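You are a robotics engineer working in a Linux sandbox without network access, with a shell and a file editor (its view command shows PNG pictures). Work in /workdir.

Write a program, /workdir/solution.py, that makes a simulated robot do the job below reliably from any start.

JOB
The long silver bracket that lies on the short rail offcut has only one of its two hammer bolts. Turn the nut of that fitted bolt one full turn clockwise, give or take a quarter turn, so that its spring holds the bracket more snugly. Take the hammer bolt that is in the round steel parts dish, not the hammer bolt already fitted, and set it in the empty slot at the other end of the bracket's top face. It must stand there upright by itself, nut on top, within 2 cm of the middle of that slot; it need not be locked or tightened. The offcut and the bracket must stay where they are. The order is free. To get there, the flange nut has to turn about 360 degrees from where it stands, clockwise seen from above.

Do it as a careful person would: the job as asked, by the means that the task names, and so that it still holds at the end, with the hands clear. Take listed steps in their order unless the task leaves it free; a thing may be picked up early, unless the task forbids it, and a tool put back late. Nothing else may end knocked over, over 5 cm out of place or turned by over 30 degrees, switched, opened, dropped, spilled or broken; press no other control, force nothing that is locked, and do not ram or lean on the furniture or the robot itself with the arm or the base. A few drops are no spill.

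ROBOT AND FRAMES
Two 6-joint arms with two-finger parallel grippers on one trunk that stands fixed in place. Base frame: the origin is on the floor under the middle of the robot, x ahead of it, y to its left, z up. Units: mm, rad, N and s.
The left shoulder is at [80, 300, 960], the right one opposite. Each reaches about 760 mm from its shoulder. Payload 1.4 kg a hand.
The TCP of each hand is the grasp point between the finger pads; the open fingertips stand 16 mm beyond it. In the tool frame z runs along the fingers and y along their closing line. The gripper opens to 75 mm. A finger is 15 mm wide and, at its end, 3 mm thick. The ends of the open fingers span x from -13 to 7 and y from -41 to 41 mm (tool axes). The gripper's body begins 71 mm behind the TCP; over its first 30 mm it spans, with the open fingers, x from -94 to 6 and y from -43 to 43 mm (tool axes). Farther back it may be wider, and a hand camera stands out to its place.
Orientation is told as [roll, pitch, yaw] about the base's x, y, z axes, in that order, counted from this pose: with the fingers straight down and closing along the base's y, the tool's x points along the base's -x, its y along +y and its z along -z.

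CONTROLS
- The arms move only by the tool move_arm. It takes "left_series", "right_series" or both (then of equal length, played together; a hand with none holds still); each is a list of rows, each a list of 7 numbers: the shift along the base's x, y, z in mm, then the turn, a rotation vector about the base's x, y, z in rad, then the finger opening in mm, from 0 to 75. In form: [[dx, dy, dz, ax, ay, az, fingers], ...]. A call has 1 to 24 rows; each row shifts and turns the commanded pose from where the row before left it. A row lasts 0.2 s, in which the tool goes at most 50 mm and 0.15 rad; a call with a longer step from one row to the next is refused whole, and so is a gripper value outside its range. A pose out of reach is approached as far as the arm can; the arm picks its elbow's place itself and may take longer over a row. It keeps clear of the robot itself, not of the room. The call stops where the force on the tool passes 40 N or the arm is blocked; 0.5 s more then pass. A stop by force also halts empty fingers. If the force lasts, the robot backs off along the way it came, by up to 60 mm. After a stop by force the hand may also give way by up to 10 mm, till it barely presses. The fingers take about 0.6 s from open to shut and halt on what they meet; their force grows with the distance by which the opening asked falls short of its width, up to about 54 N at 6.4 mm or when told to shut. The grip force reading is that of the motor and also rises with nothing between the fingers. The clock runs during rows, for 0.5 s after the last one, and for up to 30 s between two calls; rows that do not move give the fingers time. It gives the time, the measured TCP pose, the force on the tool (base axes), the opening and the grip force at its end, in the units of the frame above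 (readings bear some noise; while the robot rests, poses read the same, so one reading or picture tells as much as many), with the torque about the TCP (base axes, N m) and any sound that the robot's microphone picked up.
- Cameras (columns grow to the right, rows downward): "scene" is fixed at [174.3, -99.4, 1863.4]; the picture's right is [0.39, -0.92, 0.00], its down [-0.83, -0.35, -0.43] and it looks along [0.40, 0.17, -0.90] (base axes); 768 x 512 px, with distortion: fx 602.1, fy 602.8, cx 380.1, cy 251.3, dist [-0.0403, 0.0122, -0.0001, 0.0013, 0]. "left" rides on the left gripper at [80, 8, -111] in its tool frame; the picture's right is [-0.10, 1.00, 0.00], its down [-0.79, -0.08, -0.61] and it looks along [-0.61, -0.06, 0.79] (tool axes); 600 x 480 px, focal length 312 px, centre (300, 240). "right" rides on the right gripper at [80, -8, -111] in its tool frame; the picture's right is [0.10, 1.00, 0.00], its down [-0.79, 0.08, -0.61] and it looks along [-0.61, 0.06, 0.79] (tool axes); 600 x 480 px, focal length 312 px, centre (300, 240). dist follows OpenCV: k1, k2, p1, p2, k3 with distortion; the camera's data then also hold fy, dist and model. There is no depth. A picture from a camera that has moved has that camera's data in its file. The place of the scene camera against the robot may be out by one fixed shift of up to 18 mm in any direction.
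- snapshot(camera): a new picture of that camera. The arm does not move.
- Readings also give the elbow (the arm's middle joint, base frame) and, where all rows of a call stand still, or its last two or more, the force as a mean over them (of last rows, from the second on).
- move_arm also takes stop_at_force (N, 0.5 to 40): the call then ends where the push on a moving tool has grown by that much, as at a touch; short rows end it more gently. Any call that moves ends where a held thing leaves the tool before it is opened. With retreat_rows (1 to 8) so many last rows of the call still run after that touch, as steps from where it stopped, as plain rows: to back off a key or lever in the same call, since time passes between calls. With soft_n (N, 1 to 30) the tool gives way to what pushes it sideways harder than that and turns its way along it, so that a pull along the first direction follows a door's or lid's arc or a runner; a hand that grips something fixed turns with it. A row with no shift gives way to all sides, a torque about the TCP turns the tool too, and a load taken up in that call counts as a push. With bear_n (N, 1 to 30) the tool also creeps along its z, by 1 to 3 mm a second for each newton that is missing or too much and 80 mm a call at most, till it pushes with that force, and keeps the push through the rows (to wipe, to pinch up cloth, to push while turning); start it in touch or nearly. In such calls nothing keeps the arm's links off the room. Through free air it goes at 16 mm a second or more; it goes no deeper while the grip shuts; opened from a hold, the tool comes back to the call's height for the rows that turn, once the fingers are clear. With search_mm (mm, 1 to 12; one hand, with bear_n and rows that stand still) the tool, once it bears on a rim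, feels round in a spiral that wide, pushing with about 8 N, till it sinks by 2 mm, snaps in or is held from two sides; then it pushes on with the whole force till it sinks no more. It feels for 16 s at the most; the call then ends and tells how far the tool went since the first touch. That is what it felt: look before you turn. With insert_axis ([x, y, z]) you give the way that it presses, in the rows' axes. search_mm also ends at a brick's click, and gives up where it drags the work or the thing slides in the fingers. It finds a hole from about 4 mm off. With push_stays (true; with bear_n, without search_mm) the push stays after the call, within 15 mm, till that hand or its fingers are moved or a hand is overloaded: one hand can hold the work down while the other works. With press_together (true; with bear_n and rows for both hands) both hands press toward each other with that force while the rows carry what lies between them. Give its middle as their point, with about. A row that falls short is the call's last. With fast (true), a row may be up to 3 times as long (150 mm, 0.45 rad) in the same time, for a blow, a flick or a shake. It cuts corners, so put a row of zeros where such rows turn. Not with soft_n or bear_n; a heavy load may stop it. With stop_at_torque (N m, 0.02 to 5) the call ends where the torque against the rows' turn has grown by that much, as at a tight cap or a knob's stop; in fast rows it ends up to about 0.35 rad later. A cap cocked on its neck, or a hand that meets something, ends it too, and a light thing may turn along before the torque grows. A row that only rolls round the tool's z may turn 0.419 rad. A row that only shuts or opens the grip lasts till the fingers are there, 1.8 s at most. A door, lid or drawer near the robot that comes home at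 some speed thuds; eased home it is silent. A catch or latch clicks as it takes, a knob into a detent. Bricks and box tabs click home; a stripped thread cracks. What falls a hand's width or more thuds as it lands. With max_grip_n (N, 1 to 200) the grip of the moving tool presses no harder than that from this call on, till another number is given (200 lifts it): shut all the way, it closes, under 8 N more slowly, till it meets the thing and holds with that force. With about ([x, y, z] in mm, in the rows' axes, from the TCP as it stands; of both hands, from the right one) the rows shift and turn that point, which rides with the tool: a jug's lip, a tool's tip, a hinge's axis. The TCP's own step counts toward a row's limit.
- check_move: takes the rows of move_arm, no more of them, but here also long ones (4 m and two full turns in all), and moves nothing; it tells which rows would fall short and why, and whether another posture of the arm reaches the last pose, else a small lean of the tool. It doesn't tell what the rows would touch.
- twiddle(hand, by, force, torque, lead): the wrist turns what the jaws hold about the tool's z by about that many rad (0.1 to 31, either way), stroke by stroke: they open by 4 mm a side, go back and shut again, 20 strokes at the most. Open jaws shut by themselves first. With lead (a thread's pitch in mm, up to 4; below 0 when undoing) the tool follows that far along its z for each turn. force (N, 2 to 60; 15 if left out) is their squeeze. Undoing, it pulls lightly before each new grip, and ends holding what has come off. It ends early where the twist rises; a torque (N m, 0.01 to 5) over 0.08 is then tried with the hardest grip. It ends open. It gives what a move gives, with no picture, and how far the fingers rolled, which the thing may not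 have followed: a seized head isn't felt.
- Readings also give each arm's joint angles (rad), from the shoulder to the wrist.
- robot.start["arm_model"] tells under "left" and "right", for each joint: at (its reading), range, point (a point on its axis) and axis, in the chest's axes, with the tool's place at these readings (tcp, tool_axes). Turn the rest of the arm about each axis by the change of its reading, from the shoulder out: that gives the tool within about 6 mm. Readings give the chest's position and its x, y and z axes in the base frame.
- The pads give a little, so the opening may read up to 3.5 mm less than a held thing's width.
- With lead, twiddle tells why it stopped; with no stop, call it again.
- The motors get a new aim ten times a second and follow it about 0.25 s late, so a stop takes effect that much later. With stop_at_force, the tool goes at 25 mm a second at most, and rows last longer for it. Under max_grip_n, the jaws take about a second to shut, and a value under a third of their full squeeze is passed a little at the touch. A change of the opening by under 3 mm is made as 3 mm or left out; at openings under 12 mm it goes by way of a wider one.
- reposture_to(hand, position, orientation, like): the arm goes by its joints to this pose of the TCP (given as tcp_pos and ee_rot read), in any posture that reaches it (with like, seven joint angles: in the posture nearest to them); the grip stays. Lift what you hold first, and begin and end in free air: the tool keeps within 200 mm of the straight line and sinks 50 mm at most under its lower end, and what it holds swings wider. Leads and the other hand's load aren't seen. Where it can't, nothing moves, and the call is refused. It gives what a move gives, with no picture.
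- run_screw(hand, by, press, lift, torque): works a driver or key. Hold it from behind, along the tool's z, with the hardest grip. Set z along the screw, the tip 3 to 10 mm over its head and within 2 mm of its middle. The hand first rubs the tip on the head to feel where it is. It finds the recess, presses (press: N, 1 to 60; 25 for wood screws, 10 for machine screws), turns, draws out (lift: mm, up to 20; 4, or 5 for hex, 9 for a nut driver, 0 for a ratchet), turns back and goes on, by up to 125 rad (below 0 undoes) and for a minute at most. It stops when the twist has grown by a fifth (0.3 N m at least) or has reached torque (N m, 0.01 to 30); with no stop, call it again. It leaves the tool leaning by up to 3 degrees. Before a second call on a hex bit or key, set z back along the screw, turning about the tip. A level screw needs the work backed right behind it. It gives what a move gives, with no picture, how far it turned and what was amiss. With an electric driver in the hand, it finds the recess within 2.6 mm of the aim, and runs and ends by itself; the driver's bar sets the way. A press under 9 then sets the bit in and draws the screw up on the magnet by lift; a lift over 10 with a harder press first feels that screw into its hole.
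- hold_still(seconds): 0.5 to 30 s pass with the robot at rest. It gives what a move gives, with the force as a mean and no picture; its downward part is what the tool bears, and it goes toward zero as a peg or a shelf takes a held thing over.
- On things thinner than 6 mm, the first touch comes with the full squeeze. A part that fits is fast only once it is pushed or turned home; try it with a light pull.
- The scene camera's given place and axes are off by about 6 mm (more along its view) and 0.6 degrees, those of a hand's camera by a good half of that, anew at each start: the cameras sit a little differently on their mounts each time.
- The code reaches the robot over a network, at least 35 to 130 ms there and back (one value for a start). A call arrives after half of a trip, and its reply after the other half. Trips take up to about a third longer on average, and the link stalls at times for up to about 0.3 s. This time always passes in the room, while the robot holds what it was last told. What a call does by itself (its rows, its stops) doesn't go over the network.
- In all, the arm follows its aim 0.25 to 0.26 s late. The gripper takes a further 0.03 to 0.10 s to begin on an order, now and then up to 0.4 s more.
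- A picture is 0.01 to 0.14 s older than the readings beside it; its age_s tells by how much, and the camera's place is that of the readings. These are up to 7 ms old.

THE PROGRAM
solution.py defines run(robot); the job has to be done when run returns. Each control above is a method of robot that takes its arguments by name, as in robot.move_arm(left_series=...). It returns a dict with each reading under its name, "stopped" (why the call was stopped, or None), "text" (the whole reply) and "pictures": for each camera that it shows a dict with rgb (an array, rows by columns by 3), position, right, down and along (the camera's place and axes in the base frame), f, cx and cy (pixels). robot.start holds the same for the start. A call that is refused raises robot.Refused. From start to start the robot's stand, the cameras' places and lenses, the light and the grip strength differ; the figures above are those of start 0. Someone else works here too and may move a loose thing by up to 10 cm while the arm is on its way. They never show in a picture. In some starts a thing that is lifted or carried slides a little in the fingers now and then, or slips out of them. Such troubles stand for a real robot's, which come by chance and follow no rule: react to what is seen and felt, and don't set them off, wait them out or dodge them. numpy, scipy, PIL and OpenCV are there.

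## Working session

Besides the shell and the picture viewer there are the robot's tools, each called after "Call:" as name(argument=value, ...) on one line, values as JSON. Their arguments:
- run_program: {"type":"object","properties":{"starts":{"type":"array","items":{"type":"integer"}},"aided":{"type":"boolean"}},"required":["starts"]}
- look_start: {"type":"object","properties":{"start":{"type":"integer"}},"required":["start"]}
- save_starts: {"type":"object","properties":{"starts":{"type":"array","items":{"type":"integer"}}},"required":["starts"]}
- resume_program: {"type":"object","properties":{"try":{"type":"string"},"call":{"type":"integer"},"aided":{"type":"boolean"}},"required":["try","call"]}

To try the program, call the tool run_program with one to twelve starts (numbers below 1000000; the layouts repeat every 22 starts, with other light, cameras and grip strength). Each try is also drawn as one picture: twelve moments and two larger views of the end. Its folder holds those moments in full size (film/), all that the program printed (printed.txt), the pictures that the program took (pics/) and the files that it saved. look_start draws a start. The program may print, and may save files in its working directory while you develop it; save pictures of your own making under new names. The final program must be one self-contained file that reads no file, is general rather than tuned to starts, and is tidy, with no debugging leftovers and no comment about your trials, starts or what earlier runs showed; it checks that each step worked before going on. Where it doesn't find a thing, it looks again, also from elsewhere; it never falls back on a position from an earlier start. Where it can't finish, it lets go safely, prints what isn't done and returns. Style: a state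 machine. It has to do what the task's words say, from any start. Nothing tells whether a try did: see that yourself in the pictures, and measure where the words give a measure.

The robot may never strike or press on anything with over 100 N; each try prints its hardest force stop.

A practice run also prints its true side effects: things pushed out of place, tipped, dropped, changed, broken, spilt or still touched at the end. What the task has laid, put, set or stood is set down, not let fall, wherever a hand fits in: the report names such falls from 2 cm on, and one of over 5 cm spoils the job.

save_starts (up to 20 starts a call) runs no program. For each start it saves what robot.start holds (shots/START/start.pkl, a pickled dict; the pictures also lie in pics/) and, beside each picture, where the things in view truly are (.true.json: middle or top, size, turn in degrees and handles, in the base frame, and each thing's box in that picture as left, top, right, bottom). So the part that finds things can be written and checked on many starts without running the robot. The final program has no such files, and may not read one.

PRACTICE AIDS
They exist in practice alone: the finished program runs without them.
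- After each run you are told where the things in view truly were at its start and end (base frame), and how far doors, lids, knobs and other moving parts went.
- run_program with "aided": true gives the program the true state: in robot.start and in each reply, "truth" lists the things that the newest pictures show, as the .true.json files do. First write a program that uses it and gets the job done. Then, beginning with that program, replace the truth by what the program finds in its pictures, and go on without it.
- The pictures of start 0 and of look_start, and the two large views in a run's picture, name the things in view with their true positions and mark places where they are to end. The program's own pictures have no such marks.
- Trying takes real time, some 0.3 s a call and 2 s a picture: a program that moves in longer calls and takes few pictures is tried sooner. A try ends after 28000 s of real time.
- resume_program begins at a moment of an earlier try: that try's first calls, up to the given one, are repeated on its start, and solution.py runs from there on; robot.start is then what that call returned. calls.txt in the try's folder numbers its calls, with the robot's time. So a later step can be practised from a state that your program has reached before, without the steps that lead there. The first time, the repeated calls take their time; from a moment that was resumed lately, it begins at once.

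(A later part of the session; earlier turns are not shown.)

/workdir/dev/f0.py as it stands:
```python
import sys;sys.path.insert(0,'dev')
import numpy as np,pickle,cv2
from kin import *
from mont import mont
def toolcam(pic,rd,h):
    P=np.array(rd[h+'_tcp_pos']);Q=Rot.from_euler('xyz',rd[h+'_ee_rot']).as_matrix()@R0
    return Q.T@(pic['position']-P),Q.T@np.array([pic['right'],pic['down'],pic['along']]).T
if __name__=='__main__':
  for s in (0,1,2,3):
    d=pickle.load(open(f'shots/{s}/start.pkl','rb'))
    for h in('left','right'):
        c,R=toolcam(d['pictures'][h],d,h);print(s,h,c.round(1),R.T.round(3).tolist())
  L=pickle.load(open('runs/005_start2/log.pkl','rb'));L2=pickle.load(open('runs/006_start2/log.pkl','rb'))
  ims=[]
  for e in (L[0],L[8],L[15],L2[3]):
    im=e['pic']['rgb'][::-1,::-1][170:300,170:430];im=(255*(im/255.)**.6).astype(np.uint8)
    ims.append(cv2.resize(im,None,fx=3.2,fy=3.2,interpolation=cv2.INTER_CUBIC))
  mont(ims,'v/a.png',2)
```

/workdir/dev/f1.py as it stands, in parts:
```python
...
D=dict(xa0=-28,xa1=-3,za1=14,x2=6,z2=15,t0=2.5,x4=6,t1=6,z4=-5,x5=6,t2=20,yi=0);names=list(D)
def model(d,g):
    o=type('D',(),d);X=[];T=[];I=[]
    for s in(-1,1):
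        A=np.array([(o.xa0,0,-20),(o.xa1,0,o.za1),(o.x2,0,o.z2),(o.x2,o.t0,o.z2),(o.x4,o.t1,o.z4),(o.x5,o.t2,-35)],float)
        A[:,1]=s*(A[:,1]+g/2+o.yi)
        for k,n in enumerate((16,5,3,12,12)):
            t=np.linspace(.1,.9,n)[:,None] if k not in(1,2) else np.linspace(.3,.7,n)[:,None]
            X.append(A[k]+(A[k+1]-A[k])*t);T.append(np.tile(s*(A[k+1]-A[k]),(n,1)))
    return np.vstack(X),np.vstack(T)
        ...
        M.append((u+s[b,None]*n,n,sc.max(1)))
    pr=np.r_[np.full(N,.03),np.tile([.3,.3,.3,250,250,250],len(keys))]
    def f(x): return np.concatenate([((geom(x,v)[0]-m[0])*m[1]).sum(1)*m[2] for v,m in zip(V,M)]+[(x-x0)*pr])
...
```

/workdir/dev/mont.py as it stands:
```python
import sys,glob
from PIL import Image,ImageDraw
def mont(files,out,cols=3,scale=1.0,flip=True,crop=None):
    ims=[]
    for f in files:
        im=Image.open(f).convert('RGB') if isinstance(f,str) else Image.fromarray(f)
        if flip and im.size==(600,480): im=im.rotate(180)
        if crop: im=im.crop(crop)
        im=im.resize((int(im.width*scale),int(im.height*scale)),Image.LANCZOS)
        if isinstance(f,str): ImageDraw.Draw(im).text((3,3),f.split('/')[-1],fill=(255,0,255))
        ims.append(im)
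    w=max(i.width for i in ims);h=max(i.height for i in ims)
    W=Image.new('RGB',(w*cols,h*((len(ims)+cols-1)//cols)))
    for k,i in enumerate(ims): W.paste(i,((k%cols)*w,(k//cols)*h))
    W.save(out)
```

View /workdir/v/a.png

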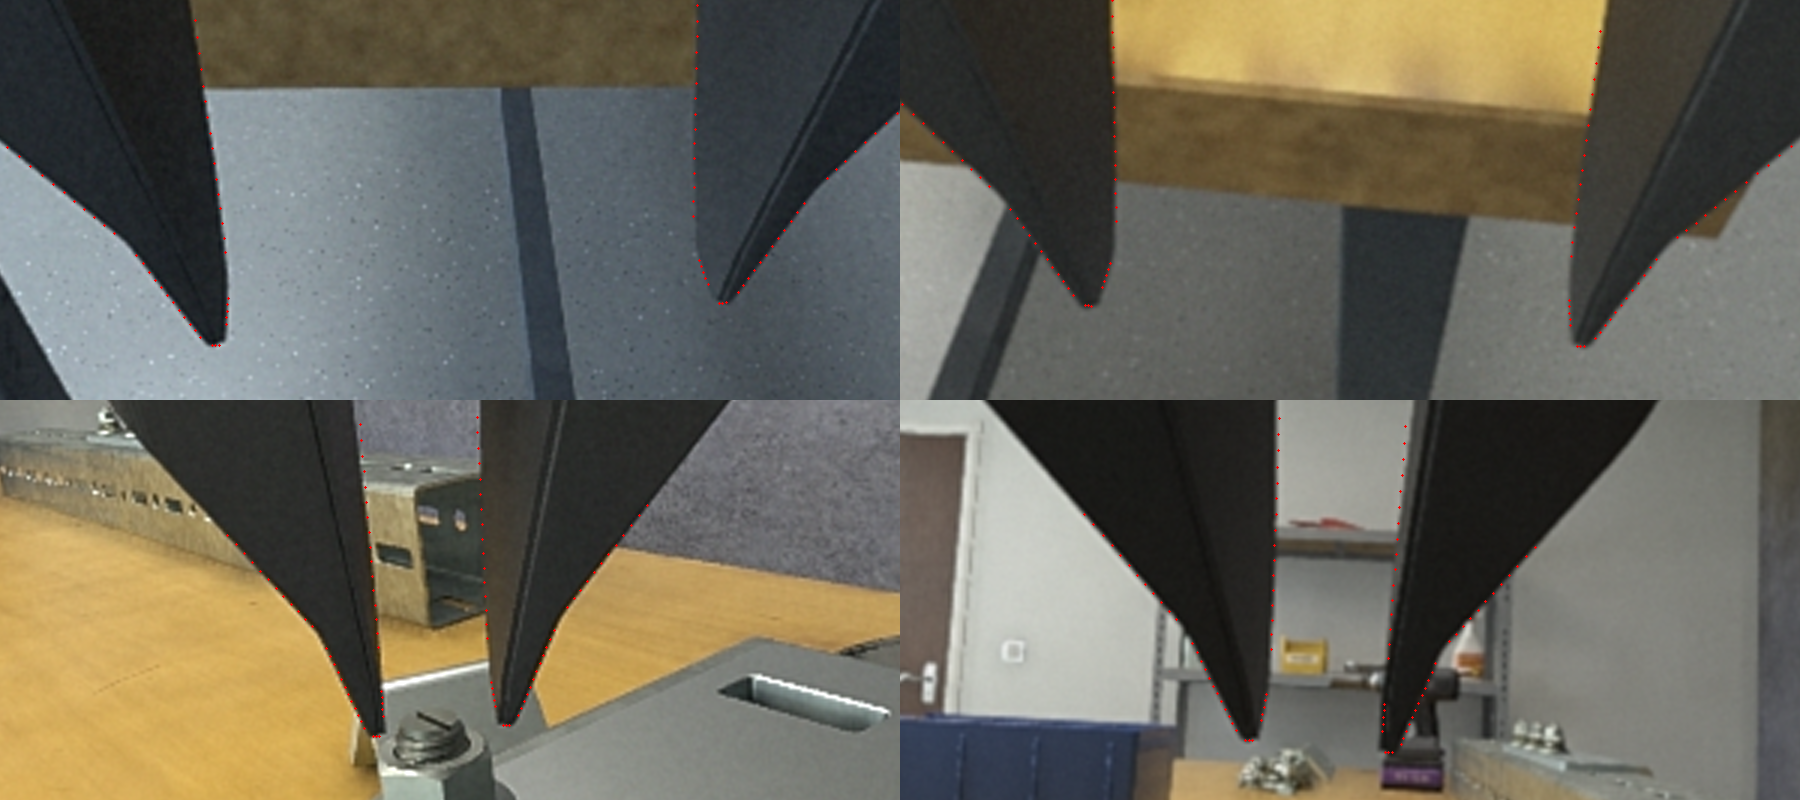

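```bash
cd /workdir; sed -i 's/^D=dict(xa0=-28.*/D=dict(xa0=-28,xa1=-4,za1=15.5,x2=6,z2=16,t0=2.5,x4=6.5,t1=7,z4=-12,x5=6.5,t2=16,yi=0.3,y0=0,y1=0);names=list(D)/; s/A=np.array(\[(o.xa0,0,-20),(o.xa1,0,o.za1)/A=np.array([(o.xa0,o.y0,-20),(o.xa1,o.y1,o.za1)/; s/pr=np.r_\[np.full(N,.03)/pr=np.r_[np.where(np.array(names)=="za1",3,.03)/' dev/f1.py; python3 dev/f1.py | tail -6
mkdir -p src; cat > src/10_geometry.py <<'E'
# ---------------------------------------------------------------------------
# Geometry. Poses are 4 x 4 matrices; lengths are in mm, angles in rad.
# ---------------------------------------------------------------------------

DEG = np.pi / 180
EX, EY, EZ = np.eye(3)


def turn(vector):
    return cv2.Rodrigues(np.asarray(vector, float))[0]


def turn_of(matrix):
    return Rotation.from_matrix(matrix).as_rotvec()


def pose(position=(0, 0, 0), rotation=np.eye(3)):
    result = np.eye(4)
    result[:3, :3], result[:3, 3] = rotation, position
    return result


def inverse(frame):
    return pose(-frame[:3, :3].T @ frame[:3, 3], frame[:3, :3].T)


def apply(frame, points):
    return np.asarray(points, float) @ frame[:3, :3].T + frame[:3, 3]


def shifted(frame, shift):
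    return pose(shift) @ frame


def turned(frame, vector, pivot):
    rotation = turn(vector)
    return pose(pivot - rotation @ pivot, rotation) @ frame


def offset(start, end):
    """The shift and the rotation vector that lead from one pose to another."""
    return np.r_[end[:3, 3] - start[:3, 3], turn_of(end[:3, :3] @ start[:3, :3].T)]


def moved(frame, step):
    return pose(frame[:3, 3] + step[:3], turn(step[3:]) @ frame[:3, :3])


def yaw_of(frame):
    return np.arctan2(frame[1, 0], frame[0, 0])


def level(position, yaw):
    return pose(position, turn(yaw * EZ))


def wrap(angle, period):
    return (angle + period / 2) % period - period / 2


def hand_pose(position, tilt, heading):
    """A tool pose with level jaws whose fingers lean from straight down toward the heading."""
    return pose(position, turn(heading * EZ) @ turn(-tilt * EY) @ np.diag([-1.0, 1.0, -1.0]))


E
cat > src/20_models.py <<'E'
# ---------------------------------------------------------------------------
# Shapes of the things. An outline is a list of points with their tangents.
# ---------------------------------------------------------------------------

# The rail frame lies on the bracket's top face, on the axis of the fitted bolt;
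# x runs along the bracket's slots and away from its hanging leg.
BENCH_Z = -108.0
SLOT = np.array([-2.2, -100.0, 0.0])
SLOT_HALF = (18.2, 6.8)
SLOT_DEPTH = 8.0
FITTED_FOOT_Z = -22.0
FITTED_WASHER_Z = 22.0

# The bolt frame lies under the middle of the hammer head; x runs along the head.
HEAD_HALF = (17.0, 6.0)
HEAD_HEIGHT = 11.0
WASHER_Z, WASHER_RADIUS, WASHER_THICKNESS = 11.0, 18.0, 3.0
FLANGE_Z, FLANGE_RADIUS = 35.3, 13.0
HEX_Z, HEX_FLATS = (37.5, 46.0), 18.0
STUD_Z, STUD_RADIUS = 52.0, 5.6

# The dish frame lies on the bench under the middle of the dish.
DISH_RIM_RADIUS, DISH_RIM_Z = 75.0, 42.0
DISH_FLOOR_RADIUS, DISH_FLOOR_Z = 61.0, 14.0

# One finger as the hand camera sees it, in tool axes, y counted from its pad.
FINGER = np.array([(-31.0, 1.2, -20.0), (-5.3, 0.5, 15.5), (5.8, 0.4, 15.9),
                   (5.8, 2.9, 15.9), (6.5, 7.3, -11.9), (6.6, 16.8, -35.0)])


def line(start, end, count):
    start, end = np.asarray(start, float), np.asarray(end, float)
    points = np.linspace(start, end, count)
    return np.hstack([points, np.tile((end - start) / np.linalg.norm(end - start), (count, 1))])


def arc(centre, radius, first, last, count, u=EX, v=EY):
    angle = np.linspace(first, last, count)[:, None]
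    points = np.asarray(centre) + radius * (np.cos(angle) * u + np.sin(angle) * v)
    return np.hstack([points, np.cos(angle) * v - np.sin(angle) * u])


def window(centre, u, half_u, v, half_v, spacing):
    """The four sides of a slot, without its rounded corners."""
    sides = []
    for along, reach, across, side in ((u, half_u - 2.5, v, half_v), (v, half_v - 2.5, u, half_u)):
        for middle in (centre + side * across, centre - side * across):
            sides.append(line(middle - reach * along, middle + reach * along, int(2 * reach / spacing) + 1))
    return np.vstack(sides)


def unhidden(outline, eye, is_solid, depth):
    """The outline points whose line of sight does not pass through the solid."""
    rays = eye - outline[:, :3]
    rays /= np.linalg.norm(rays, axis=1, keepdims=True)
    steps = np.geomspace(1.0, depth, 28)[:, None, None]
    return outline[~is_solid(outline[:, :3] + steps * rays).any(axis=0)]


def in_bolt(points, washer_z=WASHER_Z):
    x, y, z = np.moveaxis(points, -1, 0)
    top = washer_z + WASHER_THICKNESS
    radius = np.interp(z, [washer_z, washer_z + 0.3, top, top + 0.3, FLANGE_Z - 2, FLANGE_Z, HEX_Z[0],
                           HEX_Z[1] - 0.3, HEX_Z[1], STUD_Z - 0.3, STUD_Z],
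                       [0, 17.5, 17.5, 15.5, 11.5, 12.5, 8.8, 8.8, 5.2, 5.2, 0])
    head = (abs(x) < HEAD_HALF[0] - 0.4) & (abs(y) < HEAD_HALF[1] - 0.4) & (z > 0.3) & (z < washer_z + 0.3)
    return head | (np.hypot(x, y) < radius)


def in_rail(points):
    x, y, z = np.moveaxis(points, -1, 0)
    rail = np.hypot(np.maximum(abs(x) - 41, 0), np.maximum(abs(z + 58) - 41, 0)) < 8.5
    bracket = np.hypot(np.maximum(-49 - x, 0), np.maximum(z + 9, 0)) < 8.6
    bracket &= (x < 25.7) & (z > -83.7) & (abs(y + 50) < 79.7)
    bolt = in_bolt(points - FITTED_FOOT_Z * EZ, FITTED_WASHER_Z)
    return (rail & (abs(y) < 149.7)) | bracket | bolt


def in_dish(points):
    radius, z = np.hypot(points[..., 0], points[..., 1]), points[..., 2]
    wall = np.interp(z, [DISH_FLOOR_Z, DISH_RIM_Z], [DISH_FLOOR_RADIUS, DISH_RIM_RADIUS - 3])
    return (z < DISH_RIM_Z - 1) & (radius > wall + 1) & (radius < DISH_RIM_RADIUS - 1)


def round_parts(eye, washer_z):
    """Washer, flange and stud of a bolt seen from the eye."""
    facing = np.arctan2(eye[1], eye[0])
    parts = [arc((0, 0, washer_z + 0.4), WASHER_RADIUS, facing - 1.5, facing + 1.5, 26),
             arc((0, 0, FLANGE_Z), FLANGE_RADIUS, facing - 1.2, facing + 1.2, 12),
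             arc((0, 0, STUD_Z), STUD_RADIUS - 0.5, facing + 2.0, facing + 4.28, 8)]
    for side in (-1, 1):
        parts.append(arc((0, 0, washer_z + WASHER_THICKNESS - 0.4), WASHER_RADIUS,
                         facing + 1.3 * side, facing + 1.95 * side, 6))
        parts.append(arc((0, 0, FLANGE_Z), FLANGE_RADIUS, facing + 1.3 * side, facing + 1.8 * side, 5))
        for radius, low, high, count in ((STUD_RADIUS, HEX_Z[1] + 1.5, STUD_Z - 1, 4),
                                         (WASHER_RADIUS, washer_z + 1, washer_z + 2, 2)):
            touch = facing + side * np.arccos(min(1.0, radius / np.hypot(eye[0], eye[1])))
            foot = radius * np.array([np.cos(touch), np.sin(touch), 0])
            parts.append(line(foot + low * EZ, foot + high * EZ, count))
    return np.vstack(parts)


def hexagon(eye, phase):
    """The upright edges of the nut; at phase 0 two of its flats face along y."""
    edges = []
    for corner in phase + np.arange(6) * np.pi / 3:
        out = np.array([np.cos(corner), np.sin(corner), 0])
        foot = HEX_FLATS / np.sqrt(3) * out
        if max((eye - foot) @ turn(side * np.pi / 6 * EZ) @ out for side in (-1, 1)) > 0:
            edges.append(line(foot + (HEX_Z[0] + 0.5) * EZ, foot + (HEX_Z[1] - 1.5) * EZ, 7))
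    return np.vstack(edges)


def hammer_head(eye):
    long, wide = HEAD_HALF
    edges = []
    for side in (-1, 1):
        edges.append(line((-long + 2, side * wide, 0), (long - 2, side * wide, 0), 12))
        edges.append(line((side * long, -wide + 1, 0), (side * long, wide - 1, 0), 8))
        for end in (-1, 1):
            edges.append(line((end * long, side * wide, 1), (end * long, side * wide, HEAD_HEIGHT - 1), 9))
    return np.vstack(edges)


def bolt_outline(eye, phase=0.0):
    outline = np.vstack([round_parts(eye, WASHER_Z), hexagon(eye, phase), hammer_head(eye)])
    return unhidden(outline, eye, in_bolt, 50)


def rail_outline(eye):
    parts = [window(SLOT, EX, SLOT_HALF[0], EY, SLOT_HALF[1], 1.2),
             line((SLOT[0] - SLOT_HALF[0], -4, 0), (SLOT[0] - SLOT_HALF[0], 4, 0), 6),
             line((26, -126, 0), (26, 26, 0), 26),
             line((-58, -126, -84), (-58, 26, -84), 20),
             window(np.array([0, 99.8, -8]), EX, 7, EY, 22.2, 2.5),
             window(np.array([-50, 99.8, -58]), EZ, 7, EY, 22.2, 4),
             arc((0, 50, -8), 6.7, 0, 6.0, 20),
             round_parts(eye - FITTED_FOOT_Z * EZ, FITTED_WASHER_Z) + [0, 0, FITTED_FOOT_Z, 0, 0, 0]]
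    graze = np.arctan2(eye[2] + 17, eye[0] - 41) - np.arccos(9 / np.hypot(eye[2] + 17, eye[0] - 41))
    far = np.array([41 + 9 * np.cos(graze), 0, -17 + 9 * np.sin(graze)])
    parts.append(line(far - 146 * EY, far + 146 * EY, 50))
    for y in (-150, 150):
        parts += [line((-41, y, -8), (41, y, -8), 16), line((-50, y, -99), (-50, y, -17), 12),
                  line((50, y, -99), (50, y, -17), 12)]
    for y in (-130, 30):
        parts += [line((-48, y, 0), (22, y, 0), 16), line((-58, y, -80), (-58, y, -11), 12)]
    for y in (-100, 0):
        parts.append(window(np.array([-58, y, -55.9]), EY, SLOT_HALF[1], EZ, SLOT_HALF[0], 3))
    return unhidden(np.vstack(parts), eye, in_rail, 160)


def dish_outline(eye):
    outline = np.vstack([arc((0, 0, DISH_RIM_Z - 1), DISH_RIM_RADIUS, 0, 6.2, 80),
                         arc((0, 0, DISH_FLOOR_Z), DISH_FLOOR_RADIUS, 0, 6.2, 50)])
    return unhidden(outline, eye, in_dish, 150)


def finger_corners(opening, side):
    return (FINGER + opening / 2 * EY) * (1, side, 1)


def finger_outline(opening):
    parts = []
    for side in (-1, 1):
        corners = finger_corners(opening, side)
        for start, end, count, spare in zip(corners, corners[1:], (16, 6, 5, 14, 12), (0.1, 0.3, 0.3, 0.1, 0.1)):
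            parts.append(line(start + spare * (end - start), end - spare * (end - start), count))
    return np.vstack(parts)


E
cat > src/30_vision.py <<'E'
# ---------------------------------------------------------------------------
# Vision: outlines are laid on the edges of a picture.
# ---------------------------------------------------------------------------

DIRECTIONS = 12


class Picture:
    """One picture with its lens and its edges. Points are given in the camera's own axes."""

    def __init__(self, shot):
        self.rgb = np.asarray(shot["rgb"])
        self.camera = pose(shot["position"], np.column_stack([shot["right"], shot["down"], shot["along"]]))
        self.focal = np.array([shot["f"], shot.get("fy", shot["f"])], float)
        self.centre = np.array([shot["cx"], shot["cy"]], float) - 0.5
        self.distortion = np.asarray(shot.get("dist", np.zeros(5)), float)
        self.free = np.ones(self.rgb.shape[:2], np.uint8)
        self.slope_x, self.slope_y = colour_slopes(self.rgb)

    def project(self, points):
        depth = np.maximum(points[..., 2], 1.0)
        x, y = points[..., 0] / depth, points[..., 1] / depth
        k1, k2, p1, p2, k3 = self.distortion
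        r2 = np.minimum(x * x + y * y, 2.0)
        gain = 1 + r2 * (k1 + r2 * (k2 + r2 * k3))
        bent = np.stack([x * gain + 2 * p1 * x * y + p2 * (r2 + 2 * x * x),
                         y * gain + 2 * p2 * x * y + p1 * (r2 + 2 * y * y)], axis=-1)
        return bent * self.focal + self.centre

    def cover(self, points):
        """Marks the part of the picture behind these points as hidden."""
        hull = cv2.convexHull(np.round(self.project(points)).astype(np.int32))
        cv2.fillConvexPoly(self.free, hull, 0)
        cv2.polylines(self.free, [hull], True, 0, 5)

    def trace(self, outline, placement):
        """Points, pixels and pixel normals of the part of an outline that is in view."""
        points = apply(placement, outline[:, :3])
        pixels = self.project(points)
        tangents = self.project(points + 0.1 * outline[:, 3:] @ placement[:3, :3].T) - pixels
        normals = tangents[:, ::-1] * (-1, 1) / (np.linalg.norm(tangents, axis=1, keepdims=True) + 1e-9)
        inside = (points[:, 2] > 20) & (pixels > 3).all(axis=1) & (pixels < np.array(self.free.shape[::-1]) - 4).all(axis=1)
        column, row = np.round(pixels[inside]).astype(int).T
        inside[inside] = self.free[row, column] > 0
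        return points[inside], pixels[inside], normals[inside]

    def nearest_edges(self, pixels, normals, width):
        """For each pixel, how far along its normal the best edge lies, and how good it is (0 to 1)."""
        steps = np.linspace(-2 * width - 1, 2 * width + 1, int(8 * width) + 9)
        spots = (pixels[:, None] + steps[:, None] * normals[:, None]).astype(np.float32)
        slope_x, slope_y = (cv2.remap(slope, spots, None, cv2.INTER_CUBIC) for slope in (self.slope_x, self.slope_y))
        nx, ny = normals[:, 0, None, None], normals[:, 1, None, None]
        across = np.linalg.norm(slope_x * nx + slope_y * ny, axis=2)
        along = np.linalg.norm(slope_y * nx - slope_x * ny, axis=2)
        before, here, after = across[:, :-2], across[:, 1:-1], across[:, 2:]
        places = steps[1:-1] + (steps[1] - steps[0]) * 0.5 * (before - after) / np.minimum(before - 2 * here + after, -1e-6)
        merit = here ** 2 / (here ** 2 + 3 * along[:, 1:-1] ** 2 + 1e-6) * here / (here + 8)
        merit *= (here >= before) & (here > after)
        merit *= np.exp(-0.5 * (places / width) ** 2)
        best = np.arange(len(pixels)), merit.argmax(axis=1)
        return np.where(merit[best] > 0, places[best], 0), merit[best]

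    @cached_property
    def edge_maps(self):
        return edge_maps(self.slope_x, self.slope_y)


def colour_slopes(rgb):
    smooth = cv2.GaussianBlur(rgb.astype(np.float32), (0, 0), 0.7)
    return cv2.Sobel(smooth, -1, 1, 0, scale=0.125), cv2.Sobel(smooth, -1, 0, 1, scale=0.125)


def edge_maps(slope_x, slope_y):
    """For each edge direction, how much more edge there is near a pixel than in its surroundings."""
    xx, yy, xy = ((a * b).sum(axis=2) for a, b in ((slope_x, slope_x), (slope_y, slope_y), (slope_x, slope_y)))
    strength, direction = np.sqrt(np.hypot(xx - yy, 2 * xy)), 0.5 * np.arctan2(2 * xy, xx - yy)
    maps = []
    for k in range(DIRECTIONS):
        edges = (strength / (strength + 15) * np.cos(direction - k * np.pi / DIRECTIONS) ** 8).astype(np.float32)
        maps.append(cv2.GaussianBlur(edges, (0, 0), 1.3) - cv2.GaussianBlur(edges, (0, 0), 7))
    return np.array(maps)


def shift_scores(maps, pixels, normals, reach):
    """How well the pixels lie on edges of their own direction, for every shift within reach (columns, rows)."""
    kinds = np.round(np.arctan2(normals[:, 1], normals[:, 0]) * DIRECTIONS / np.pi).astype(int) % DIRECTIONS
    scores = np.zeros((2 * reach[1] + 1, 2 * reach[0] + 1), np.float32)
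    for kind, (column, row) in zip(kinds, np.round(pixels).astype(int) - reach):
        part = maps[kind, max(row, 0):max(row + len(scores), 0), max(column, 0):max(column + scores.shape[1], 0)]
        scores[max(-row, 0):, max(-column, 0):][:part.shape[0], :part.shape[1]] += part
    return scores


def best_shift(scores):
    row, column = np.unravel_index(scores.argmax(), scores.shape)
    return scores[row, column], np.array([column, row]) - np.array(scores.shape[::-1]) // 2


def slides(frame, spreads):
    """Ways in which a thing may be out of place: shifts along a frame's axes, one spread each."""
    return np.hstack([(frame[:3, :3] * spreads).T, np.zeros((3, 3))])


def swings(frame, spreads):
    """Likewise, turns about a frame's axes."""
    axes = (frame[:3, :3] * spreads).T
    return np.hstack([np.cross(frame[:3, 3], axes), axes])


def displaced(placement, doubts, amounts):
    """The placement after these amounts of each doubt, turning about its own origin for accuracy."""
    twist = amounts @ doubts
    return moved(placement, np.r_[twist[:3] + np.cross(twist[3:], placement[:3, 3]), twist[3:]])


def pixel_rates(picture, points, doubts):
    """How the pixels of the points move with each doubt: points by doubts by 2."""
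    motion = doubts[:, :3] + np.cross(doubts[:, 3:], points[:, None])
    return (picture.project(points[:, None] + 1e-3 * motion) - picture.project(points)[:, None]) * 1e3


Fit = namedtuple("Fit", "placement quality points")


def refine(picture, outline_from, guess, doubts, amounts=None, widths=(3, 2, 1.5, 1, 1, 0.8, 0.8)):
    """Moves a guessed placement (thing in camera) within its doubts till the outline lies on edges."""
    amounts = np.zeros(len(doubts)) if amounts is None else amounts
    for count, width in enumerate(widths):
        placement = displaced(guess, doubts, amounts)
        if count % 3 == 0:
            outline = outline_from(inverse(placement)[:3, 3])
        points, pixels, normals = picture.trace(outline, placement)
        if len(points) < 20:
            return Fit(placement, 0.0, 0)
        gaps, merit = picture.nearest_edges(pixels, normals, width)
        rates = np.einsum("pdi,pi->pd", pixel_rates(picture, points, doubts), normals)
        step = np.zeros(len(doubts))
        for _ in range(4):
            weights = merit / (1 + ((gaps - rates @ step) / (0.6 * width)) ** 2) / width ** 2
            step = np.linalg.solve(rates.T @ (rates * weights[:, None]) + np.eye(len(doubts)),
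                                   rates.T @ (weights * gaps) - amounts)
        amounts = amounts + step
    return Fit(displaced(guess, doubts, amounts), float(merit.mean()), len(points))


def locate(picture, outline_from, guess, doubts, trials=40, finalists=4):
    """Like refine, for a guess that may be many pixels out."""
    random = np.random.default_rng(0)
    outline = outline_from(inverse(guess)[:3, 3])
    points = picture.trace(outline, guess)[0]
    if len(points) < 20:
        return Fit(guess, 0.0, 0)
    drift = pixel_rates(picture, points, doubts).mean(axis=0)
    reach = np.clip(3 * np.linalg.norm(drift, axis=0), 4, 140).astype(int)
    undo = np.linalg.pinv(drift)
    found = []
    for trial in range(trials):
        amounts = random.normal(size=len(doubts)) * (trial > 0)
        amounts -= amounts @ drift @ undo
        _, pixels, normals = picture.trace(outline, displaced(guess, doubts, amounts))
        score, shift = best_shift(shift_scores(picture.edge_maps, pixels, normals, reach))
        found.append((score, amounts + shift @ undo))
    found.sort(key=lambda entry: -entry[0])
    fits = [refine(picture, outline_from, guess, doubts, amounts, (4, 3, 3, 2, 1.5, 1, 1, 0.8, 0.8))
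            for _, amounts in found[:finalists]]
    return max(fits, key=lambda fit: fit.quality * np.sqrt(fit.points))


class Survey:
    """The scene camera's picture redrawn as a map of one level plane in front of the robot."""

    CELL = 2.0
    MIDDLE, HALF = np.array([600.0, 0.0]), np.array([150, 250])

    def __init__(self, picture, height):
        self.picture, self.height = picture, height
        x, y = np.meshgrid(*(middle + self.CELL * np.arange(-half, half + 1) for middle, half in zip(self.MIDDLE, self.HALF)))
        pixels = picture.project(apply(inverse(picture.camera), np.dstack([x, y, np.full_like(x, height)])))
        self.rgb = cv2.remap(picture.rgb, pixels.astype(np.float32), None, cv2.INTER_LINEAR, borderMode=cv2.BORDER_REPLICATE)
        self.maps = edge_maps(*colour_slopes(self.rgb))

    def search(self, outline, yaws):
        """The best level poses of an outline's flat top, the best first."""
        found = []
        for yaw in yaws:
            rotation = turn(yaw * EZ)[:2, :2]
            normals = outline[:, [4, 3]] * (-1, 1) @ rotation.T
            scores = shift_scores(self.maps, outline[:, :2] @ rotation.T / self.CELL + self.HALF, normals, self.HALF)
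            score, shift = best_shift(scores)
            found.append((score, level([*(self.MIDDLE + self.CELL * shift), self.height], yaw)))
        return [place for _, place in sorted(found, key=lambda entry: -entry[0])]


def settle_on_bench(picture, outline_from, place, height_spread):
    """Refines a level pose in the scene camera's picture."""
    guess = inverse(picture.camera) @ place
    doubts = np.vstack([slides(guess, [15, 15, height_spread]), swings(guess, [0, 0, 4 * DEG])])
    fit = locate(picture, outline_from, guess, doubts, trials=10, finalists=2)
    return fit._replace(placement=picture.camera @ fit.placement)


def find_rail(picture):
    top = rail_outline(np.array([-100.0, 0, 1000]))
    top = top[(top[:, 2] > -16) & (top[:, 2] < 6)]
    places = Survey(picture, BENCH_HEIGHT - BENCH_Z - 4).search(top, np.arange(-180, 180, 2.5) * DEG)
    return max((settle_on_bench(picture, rail_outline, shifted(place, 4 * EZ), 15) for place in places[:4]),
               key=lambda fit: fit.quality)


def find_dish(picture, bench):
    rim = arc((0, 0, 0), DISH_RIM_RADIUS - 1, 0, 6.2, 90)
    place = Survey(picture, bench + DISH_RIM_Z).search(rim, [0.0])[0]
    return settle_on_bench(picture, dish_outline, shifted(place, -DISH_RIM_Z * EZ), 3)


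E
cat > src/00_head.py <<'E'
"""Turns the fitted nut one turn clockwise and stands the spare hammer bolt in the bracket's empty slot."""

from collections import namedtuple
from functools import cached_property

import cv2
import numpy as np
from scipy.spatial.transform import Rotation

BENCH_HEIGHT = 850.0

E
cat > dev/load.py <<'E'
import glob,sys,pickle,json,time
sys.path.insert(0,'/workdir/dev')
from mont import mont
for _f in sorted(glob.glob('/workdir/src/*.py')): exec(compile(open(_f).read(),_f,'exec'))
np.set_printoptions(suppress=True,linewidth=200,precision=2)
def draw(pic,items,z=3,half=None,flip=True):
    im=cv2.resize(pic.rgb,None,fx=z,fy=z,interpolation=cv2.INTER_CUBIC);cs=[(255,0,0),(0,255,0),(0,128,255)];c=None
    for k,(fn,pl) in enumerate(items):
        _,u,_=pic.trace(fn(inverse(pl)[:3,3]),pl)
        if c is None and len(u): c=((u.min(0)+u.max(0))/2*z).astype(int)
        for a in u: cv2.circle(im,tuple(np.round((a+.5)*z-.5).astype(int).tolist()),1,cs[k%3],-1)
    if half is not None and c is not None:
        im=np.pad(im,((half[1],half[1]),(half[0],half[0]),(0,0)))[c[1]:c[1]+2*half[1],c[0]:c[0]+2*half[0]]
    return np.ascontiguousarray(im[::-1,::-1]) if flip and pic.rgb.shape[1]==600 else im
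E
cat > dev/t_scene.py <<'E'
from load import *
for s in range(40):
    d=pickle.load(open(f'shots/{s}/start.pkl','rb'));T={x['name']:x for x in json.load(open(f'shots/{s}/pics/000_scene.true.json'))['things']}
    t=time.time();p=Picture(d['pictures']['scene']);r=find_rail(p);D=find_dish(p,r.placement[2,3]+BENCH_Z)
    print(s,(r.placement[:3,3]-T['rail offcut']['centre']-[0,0,58]).round(0),round(yaw_of(r.placement)/DEG,1),round(r.quality,2),(D.placement[:3,3]-T['steel parts dish']['centre']+[0,0,21]).round(0),round(D.quality,2),round(time.time()-t,1))
E
python3 dev/t_scene.py
```

```text
1.5 0.117 {'xa0': -36.78, 'xa1': -6.67, 'za1': 15.42, 'x2': 6.11, 'z2': 15.45, 't0': 2.69, 'x4': 6.28, 't1': 7.33, 'z4': -11.56, 'x5': 6.49, 't2': 16.95, 'yi': 0.08, 'y0': 1.14, 'y1': -0.09}
left [ 0.41  -0.164  0.745  0.001  0.    -0.001] [2.734e+00 2.187e+00 3.011e+00 1.000e-03 1.000e-03 1.000e-03]
right [-0.407 -0.282 -0.545  0.    -0.    -0.   ] [2.838e+00 2.015e+00 2.973e+00 1.000e-03 1.000e-03 1.000e-03]
[ 2.19313768e+00 -1.36588404e+00 -2.95037788e-01  2.70076466e-03
 -1.40496420e-03  5.30475378e-04] [-4.14353721e+00 -3.71492133e+00  1.90498737e+00  1.65395682e-03
  3.65244892e-03 -1.48564543e-04]
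0 [-3.  7. -0.] 0.3 0.58 [ 0.  6. -2.] 0.47 2.7
1 [ 2.  5. 19.] 0.5 0.55 [ 2.  6. 20.] 0.55 2.7
2 [ 2.  5. 13.] -0.1 0.64 [ 2.  4. 11.] 0.49 2.7
3 [ 2. -8.  7.] -0.1 0.59 [ 2. -8.  8.] 0.54 2.8
4 [-5. 10.  7.] 0.2 0.6 [-4. 10.  6.] 0.48 2.8
5 [-18.   6.  12.] 0.6 0.6 [-17.   7.  14.] 0.58 2.6
6 [ 0. 10. 16.] -0.5 0.5 [-2. 12. 16.] 0.6 2.6
7 [11. -3. 18.] 0.5 0.6 [13. -2. 22.] 0.55 2.6
8 [-7.  7. 20.] -0.2 0.61 [-8.  9. 24.] 0.61 2.7
9 [-9.  8.  6.] 0.9 0.56 [-7.  8.  8.] 0.55 2.7
10 [7. 4. 5.] -0.4 0.55 [4. 4. 8.] 0.57 2.7
11 [-0.  0.  7.] 0.1 0.54 [-1. -0.  6.] 0.51 2.8
12 [-4. -0. 20.] -0.2 0.59 [-7.  1. 20.] 0.53 2.7
13 [ 3.  4. -2.] 0.1 0.55 [3. 6. 0.] 0.6 2.6
14 [ 4.  4. 13.] -0.4 0.5 [ 2.  5. 13.] 0.61 2.6
15 [ 2.  2. -1.] -0.5 0.47 [ 1. -1. -2.] 0.57 2.7
16 [ 3. -6. 25.] -0.2 0.58 [ 1. -5. 25.] 0.5 2.7
17 [-6.  9. 12.] -0.0 0.59 [-6. 11. 12.] 0.5 2.6
18 [-10.  11.   5.] 0.1 0.61 [-10.  13.   8.] 0.6 2.6
19 [ 6. 13.  2.] -0.0 0.5 [ 5. 11.  3.] 0.51 2.6
20 [ 3.  1. -0.] -0.2 0.63 [0. 1. 1.] 0.53 2.6
21 [ -5. -11.  10.] 0.2 0.56 [ -5. -10.  12.] 0.54 2.7
22 [ 6. -3. 13.] 0.5 0.55 [10. -4. 11.] 0.51 2.6
23 [10.  0.  4.] 0.2 0.54 [9. 1. 4.] 0.55 2.7
24 [-11.   6.  -0.] -0.6 0.59 [-13.   9.   1.] 0.54 2.8
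25 [-6.  9.  4.] 0.5 0.62 [-4. 12.  7.] 0.56 2.6
26 [ 5.  7. 11.] -0.2 0.56 [ 3. 10. 14.] 0.53 2.7
27 [2. 1. 6.] -0.0 0.55 [-1.  3.  7.] 0.53 2.7
28 [-2. 13. 15.] 0.3 0.5 [-3. 15. 16.] 0.58 2.8
29 [-1. 10.  6.] -0.1 0.61 [-1. 13.  8.] 0.62 2.8
30 [-14.  -8.   9.] -0.0 0.59 [-15.  -7.  11.] 0.59 2.8
31 [12. -1. -0.] -0.4 0.62 [10. -2. -1.] 0.5 2.8
32 [-4. -5. 27.] 0.3 0.59 [-4. -4. 27.] 0.55 3.0
33 [ 4.  2. 21.] 0.3 0.62 [ 5.  3. 25.] 0.6 2.8
34 [10.  2. 21.] 0.0 0.52 [11.  2. 20.] 0.48 2.8
35 [ 1. -2. 13.] 0.3 0.57 [ 3. -1. 17.] 0.53 2.8
36 [-2. -3. 18.] 0.2 0.66 [-2. -3. 18.] 0.48 2.7
37 [-2.  5. 11.] 0.3 0.58 [-1.  6. 14.] 0.57 2.8
38 [-3.  6.  5.] -0.4 0.55 [-5.  7.  8.] 0.51 2.8
39 [ 3. 10.  0.] 0.3 0.61 [ 4. 10. -1.] 0.51 2.9
```

```bash
cd /workdir; python3 - <<'E'
import re
s=open('src/20_models.py').read()
a=s.index('FINGER = ');b=s.index('\n\n\ndef line')
s=s[:a]+'''FINGER = np.array([(-36.8, 1.2, -20.0), (-6.7, 0.0, 15.4), (6.1, 0.1, 15.5),
                   (6.1, 2.8, 15.5), (6.3, 7.4, -11.6), (6.5, 17.0, -35.0)])'''+s[b:]
open('src/20_models.py','w').write(s)
E
cat > src/40_arm.py <<'E'
# ---------------------------------------------------------------------------
# Arms
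# ---------------------------------------------------------------------------

class Trouble(Exception):
    """A step did not work."""


class Kinematics:
    """One arm's joints, from the robot's own model."""

    JOINTS = [0, 1, 3, 4, 5, 6]
    ELBOW, LEAST_ELBOW_BEND, LIMIT_MARGIN = 2, 0.45, 0.05

    def __init__(self, model, chest):
        self.home = np.array(model["at"])[self.JOINTS]
        self.points = apply(chest, model["point"])[self.JOINTS]
        self.axes = np.array(model["axis"])[self.JOINTS] @ chest[:3, :3].T
        self.axes /= np.linalg.norm(self.axes, axis=1, keepdims=True)
        self.tool = chest @ pose(model["tcp"], Rotation.from_matrix(np.array(model["tool_axes"]).T).as_matrix())
        self.limits = np.array(model["range"])[self.JOINTS] + (self.LIMIT_MARGIN, -self.LIMIT_MARGIN)
        self.limits[self.ELBOW, 0] = self.LEAST_ELBOW_BEND

    def forward(self, angles):
        """The tool's pose and the Jacobian."""
        chain, points, axes = np.eye(4), [], []
        for point, axis, change in zip(self.points, self.axes, angles - self.home):
            points.append(apply(chain, point))
            axes.append(chain[:3, :3] @ axis)
            chain = chain @ turned(np.eye(4), change * axis, point)
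        tool = chain @ self.tool
        return tool, np.hstack([np.cross(axes, tool[:3, 3] - points), axes]).T

    def solve(self, goal, angles=None):
        """The joint angles for a pose, or None where the arm does not reach it with ease."""
        angles = self.home if angles is None else angles
        weights = np.array([1, 1, 1, 200, 200, 200])
        for _ in range(40):
            tool, jacobian = self.forward(angles)
            error, jacobian = offset(tool, goal) * weights, jacobian * weights[:, None]
            if np.linalg.norm(error) < 0.02:
                return angles
            step = np.linalg.solve(jacobian.T @ jacobian + 20 * np.eye(6), jacobian.T @ error)
            angles = np.clip(angles + step / max(1.0, abs(step).max() / 0.4), *self.limits.T)
        return None


class Hand:
    """One arm with its gripper and camera.

    The motors' readings are off by a shift and a turn about the TCP. Both are learnt from pictures
    of the work, and all poses given to or by this class are true ones.
    """

    def __init__(self, robot, name):
        self.robot, self.name = robot, name
        start = robot.start
        chest = pose(start["chest position"], np.array(start["chest axes"]).T)
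        self.kinematics = Kinematics(start["arm_model"][name], chest)
        self.error = np.zeros(6)
        self.take_readings(start)
        self.aim, self.jaws = self.reading, min(self.opening, 75.0)
        self.home = self.reading
        self.given_mount = inverse(self.reading) @ Picture(start["pictures"][name]).camera
        self.mount = self.given_mount

    def take_readings(self, reply):
        rotation = Rotation.from_euler("xyz", reply[self.name + "_ee_rot"]).as_matrix()
        self.reading = pose(reply[self.name + "_tcp_pos"], rotation @ np.diag([-1.0, 1.0, -1.0]))
        self.opening = reply[self.name + "_opening"]
        self.force = np.array(reply[self.name + "_ft_force"])
        self.angles = np.array(reply[self.name + "_joint angles"])[Kinematics.JOINTS]

    @property
    def tool(self):
        return moved(self.reading, self.error)

    def as_read(self, goal):
        return moved(goal, -self.error)

    def reaches(self, goal):
        return self.kinematics.solve(self.as_read(goal)) is not None

    def send(self, aims, jaws=None, **options):
        """Plays one row for each aim. Returns why the robot stopped early, or None."""
        self.jaws = self.jaws if jaws is None else float(jaws)
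        for first in range(0, len(aims), 24):
            part = aims[first:first + 24]
            rows = [[*map(float, offset(a, b)), self.jaws] for a, b in zip([self.aim] + part, part)]
            reply = self.robot.move_arm(**{self.name + "_series": rows}, **options)
            self.take_readings(reply)
            self.aim = part[-1]
            if reply["stopped"]:
                self.aim = self.reading
                return reply["stopped"]
        return None

    def path(self, aims, pace):
        """Evenly eased rows from the present aim through the given ones, at most pace mm long."""
        rows, last = [], self.aim
        for aim in aims:
            step = offset(last, aim)
            count = int(max(np.linalg.norm(step[:3]) / pace, np.linalg.norm(step[3:]) / min(0.12, pace / 150))) + 1
            rows += [moved(last, step * k / count) for k in range(1, count + 1)]
            last = aim
        return rows

    def travel(self, *goals, jaws=None, pace=30, **options):
        return self.send(self.path([self.as_read(goal) for goal in goals], pace), jaws, **options)

    def set_jaws(self, jaws, **options):
        self.send([self.aim] * 3, jaws, **options)

    def look(self):
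        """A new picture, with the gripper's own parts marked as hiding the view."""
        picture = Picture(self.robot.snapshot(camera=self.name)["pictures"][self.name])
        self.reading = picture.camera @ inverse(self.given_mount)
        return picture

    def cover_gripper(self, picture):
        to_camera = inverse(self.mount)
        for side in (-1, 1):
            corners = finger_corners(self.opening, side)
            root = [(x, side * (self.opening / 2 + y), -64) for x, y in ((-70, 0), (7, 0), (7, 30))]
            picture.cover(apply(to_camera, np.vstack([corners[:5], root[:2]])))
            picture.cover(apply(to_camera, np.vstack([corners[4:], root])))
        picture.cover(apply(to_camera, [(x, y, z) for x in (-90, 10) for y in (-70, 70) for z in (-60, -100)]))

    def calibrate(self, picture):
        """Finds where the camera sits on the gripper, from the outline of the open fingers."""
        guess = inverse(self.given_mount)
        doubts = np.vstack([slides(guess, [3, 3, 3]), swings(np.eye(4), [0.25 * DEG] * 3)])
        fit = locate(picture, lambda eye: finger_outline(self.opening), guess, doubts, trials=12)
        self.mount = inverse(fit.placement)
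        return fit.quality

    def doubts(self, shift, angle):
        """How the room may be out of place in this hand's camera."""
        base_at_tcp = inverse(self.tool @ self.mount) @ pose(self.tool[:3, 3])
        return np.vstack([slides(base_at_tcp, np.full(3, shift)), swings(base_at_tcp, np.full(3, angle))])

    def in_camera(self, place):
        return inverse(self.tool @ self.mount) @ place

    def learn(self, place, placement):
        """Corrects the readings so that a thing at a known place appears as it was seen."""
        self.error = offset(self.reading, place @ inverse(placement) @ inverse(self.mount))


E
cat > dev/hooks.py <<'E'

import pickle, time
np.set_printoptions(suppress=True,linewidth=200,precision=2)
LOG=[]
class Rec:
    def __init__(s,r): s._r=r;s.start=r.start;s.Refused=r.Refused;s.last=r.start;s.truth=r.start.get('truth')
    def __getattr__(s,n):
        f=getattr(s._r,n)
        def g(**kw):
            o=f(**kw);s.last=o
            if 'truth' in o: s.truth=o['truth']
            e={k:v for k,v in o.items() if k!='pictures'}
            e['call']=n;e['kw']=kw;e['pics']=o.get('pictures',{})
            e['hands']={h.name:dict(aim=h.aim.copy(),error=h.error.copy(),mount=h.mount.copy(),given=h.given_mount.copy(),opening=h.opening) for h in HANDS}
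            LOG.append(e);return o
        return g
HANDS=[]
_init=Hand.__init__
def _i(s,*a,**k): _init(s,*a,**k);HANDS.append(s)
Hand.__init__=_i
def dump(robot,**extra):
    pickle.dump(dict(start=robot.start,log=LOG,**extra),open('log.pkl','wb'))
def tr(robot,name):
    return [{k:v for k,v in t.items() if k in('centre','now','yaw','tilt')} for t in (robot.truth or []) if t['name']==name]
_run=run
def run(robot):
    del LOG[:];del HANDS[:]
    r=Rec(robot)
    try: _run(r)
    finally: dump(r)
E
cat > dev/e3.py <<'E'
def see_rail(h,rail,shift,angle,trials):
    p=h.look();h.cover_gripper(p)
    f=locate(p,rail_outline,h.in_camera(rail),h.doubts(shift,angle),trials=trials)
    h.learn(rail,f.placement);print('  rail',round(f.quality,2),f.points,h.error[:3],h.error[3:]/DEG)
    return p
def grip_pose(base,tilt,az,lift=0):
    T=hand_pose([0,0,0],tilt,az)
    apex=base+[0,0,38.5+lift]+turn(az*EZ)@[-2+(tilt/DEG-30)*.14,0,0]
    return shifted(T,apex-T[:3,:3]@[6.1,0,15.5])
def st(h,tag,goal):
    o=offset(goal,h.tool);print(tag,'off',o[:3],o[3:]/DEG,'F',h.force,'open',h.opening)
def settle(h,goal,n=5):
    for i in range(n):
        o=offset(h.reading,h.as_read(goal))
        if np.linalg.norm(o[:3])<.8: break
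        h.send([moved(h.aim,o*.8)]);st(h,'   s',goal)
def run(robot):
    sc=Picture(robot.start['pictures']['scene']);rail=find_rail(sc).placement
    rail[2,3]=958
    L=Hand(robot,'left');base=apply(rail,[0,0,FITTED_FOOT_Z]);y=yaw_of(rail)
    L.travel(hand_pose(L.home[:3,3]+[0,0,150],30*DEG,0),hand_pose(base+[-70,0,140],35*DEG,y))
    p=L.look();print('cal',L.calibrate(p),offset(L.given_mount,L.mount))
    see_rail(L,rail,10,3*DEG,40)
    a0=y+30*DEG;tilt=38*DEG
    for k in range(6):
        L.travel(grip_pose(base,tilt,a0,12 if k else 20),jaws=36,pace=20);see_rail(L,rail,2,1*DEG,8)
        g=grip_pose(base,tilt,a0);L.travel(g,pace=5);st(L,'down',g);settle(L,g);see_rail(L,rail,2,1*DEG,8);st(L,'seen',g)
        L.set_jaws(0);st(L,'shut',g);print(robot.last['left_gripper_force'])
        see_rail(L,rail,2,1*DEG,8);st(L,'seen',g);print(tr(robot,'flange nut'))
        for j in range(3):
            g0=L.as_read(g);aims=[]
            for i in range(1,5):
                g=grip_pose(base,tilt,a0-(j*20+i*5)*DEG);aims.append(moved(L.aim,offset(g0,L.as_read(g))))
            s=L.send(aims);st(L,'turn',g);see_rail(L,rail,2,1*DEG,8);st(L,'seen',g);print(s,robot.last['left_moment'],tr(robot,'flange nut'),tr(robot,'rail offcut'),tr(robot,'hammer bolt'))
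        L.set_jaws(36)
        L.travel(grip_pose(base,tilt,a0-60*DEG,12),pace=8)
        if k==1: break
E
cat src/*.py dev/e3.py dev/hooks.py > solution.py
```

```text
(no output)
```

Call:
run_program(starts=[2], aided=true)

```text
start 2: the program crashed; ended at 18 s after 16 calls; force stops 0; side effects: bolt nut is still touched; picture: runs/007_start2/film.png
truly, at the start (base frame, mm): flange nut middle [535.0, 162.0, 976.0], turned to 0.0 degrees (shut 0.0, open 1438.0); hammer bolt middle [560.0, -120.0, 890.0], turned 180.0 degrees; long bracket middle [519.0, 112.0, 916.0], turned 90.0 degrees; sprung washer middle [560.0, -120.0, 878.0], slid to -0.0 (shut 0.0, open 18.0); flange nut middle [560.0, -120.0, 904.0], turned to 0.0 degrees (shut 0.0, open 1438.0); steel parts dish middle [560.0, -120.0, 871.0], turned 180.0 degrees; rail offcut middle [535.0, 162.0, 900.0], turned 90.0 degrees; hammer bolt middle [535.0, 162.0, 962.0], turned -180.0 degrees; sprung washer middle [535.0, 162.0, 961.0], slid to 11.0 (shut 0.0, open 18.0); ring spanner middle [747.0, 254.0, 854.0], turned -168.0 degrees
truly, at the end (base frame, mm): flange nut middle [535.0, 162.0, 976.0], turned to 20.0 degrees (shut 0.0, open 1438.0); hammer bolt middle [560.0, -120.0, 890.0], turned 180.0 degrees; long bracket middle [519.0, 112.0, 916.0], turned 90.0 degrees; sprung washer middle [535.0, 162.0, 961.0], slid to 11.0 (shut 0.0, open 18.0); hammer bolt middle [535.0, 162.0, 962.0], turned -180.0 degrees; rail offcut middle [535.0, 162.0, 900.0], turned 90.0 degrees; sprung washer middle [560.0, -120.0, 878.0], slid to -0.0 (shut 0.0, open 18.0); flange nut middle [560.0, -120.0, 904.0], turned to 0.0 degrees (shut 0.0, open 1438.0); steel parts dish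 middle [560.0, -120.0, 871.0], turned 180.0 degrees; short bracket middle [720.0, 30.0, 856.0], turned -110.0 degrees; marker pen middle [760.0, 170.0, 859.0], turned -155.0 degrees; ring spanner middle [747.0, 254.0, 854.0], turned -168.0 degrees
truly, parts that move: flange nut turns from 0 (shut) to 1438 (open) degrees: 0 at the start, 0 to 20 on the way, 20 at the end; sprung washer slides from 0 (shut) to 18 (open) mm: -0 at the start, -0 to 11 on the way, -0 at the end; flange nut turns from 0 (shut) to 1438 (open) degrees: 0 at the start, 0 to 0 on the way, 0 at the end
cal 0.7558232535500119 [ 2.38 -1.33 -0.45  0.   -0.   -0.  ]
  rail 0.72 390 [0.73 5.85 0.86] [ 1.99 -0.71 -3.69]
  rail 0.61 354 [-0.18  5.41  0.59] [ 1.84  1.   -3.38]
down off [ 1.62 -0.43 -7.58] [0.1  0.99 0.  ] F [ 1.5  0.5 -0.1] open 36.0
   s off [-0.18 -0.13 -1.48] [-0.25  0.17 -0.06] F [ 4.4 -1.5  1. ] open 36.0
   s off [-0.38  0.97 -0.58] [ 0.12 -0.01 -0.01] F [ 4.4 -1.1  0.8] open 36.0
   s off [-0.38  0.77 -0.68] [ 0.12 -0.01 -0.01] F [ 0.8  0.  -1.9] open 36.0
   s off [-0.48 -0.83  2.02] [ 0.03 -0.12 -0.12] F [-1.3  0.4 -1.7] open 36.0
   s off [-0.38 -0.53  2.02] [ 0.03 -0.13 -0.  ] F [ 0.1  1.  -0.4] open 36.0
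  rail 0.59 352 [0.02 4.91 0.04] [ 1.92  1.03 -3.34]
seen off [-0.04 -1.03  1.52] [ 0.13 -0.16 -0.03] F [ 0.1  1.  -0.4] open 36.0
shut off [-0.28 -0.43  1.98] [ 0.24 -0.03  0.09] F [-2.5  1.9  0.8] open 16.8
50.0
  rail 0.59 351 [-0.5   4.95  0.13] [ 1.84  1.05 -3.44]
seen off [-0.54 -0.5   2.4 ] [ 0.14 -0.05 -0.11] F [-2.5  1.9  0.8] open 16.8
[{'centre': [535.0, 162.0, 976.0], 'now': 0.6}, {'centre': [560.0, -120.0, 904.0], 'now': 0.0}]
turn off [-1.04  0.48  2.26] [-0.08 -0.03  0.74] F [ 5.7 -2.4  2.9] open 16.8
  rail 0.59 322 [-0.18  4.3   0.48] [ 2.19  0.9  -4.06]
seen off [-0.6  -0.29  2.6 ] [ 0.23 -0.21  0.07] F [ 5.7 -2.4  2.9] open 16.8
Traceback (most recent call last):
  File "solution.py", line 676, in run
    try: _run(r)
         ~~~~^^^
  File "solution.py", line 644, in run
    s=L.send(aims);st(L,'turn',g);see_rail(L,rail,2,1*DEG,8);st(L,'seen',g);print(s,robot.last['left_moment'],tr(robot,'flange nut'),tr(robot,'rail offcut'),tr(robot,'hammer bolt'))
                                                                                    ~~~~~~~~~~^^^^^^^^^^^^^^^
KeyError: 'left_moment'
```

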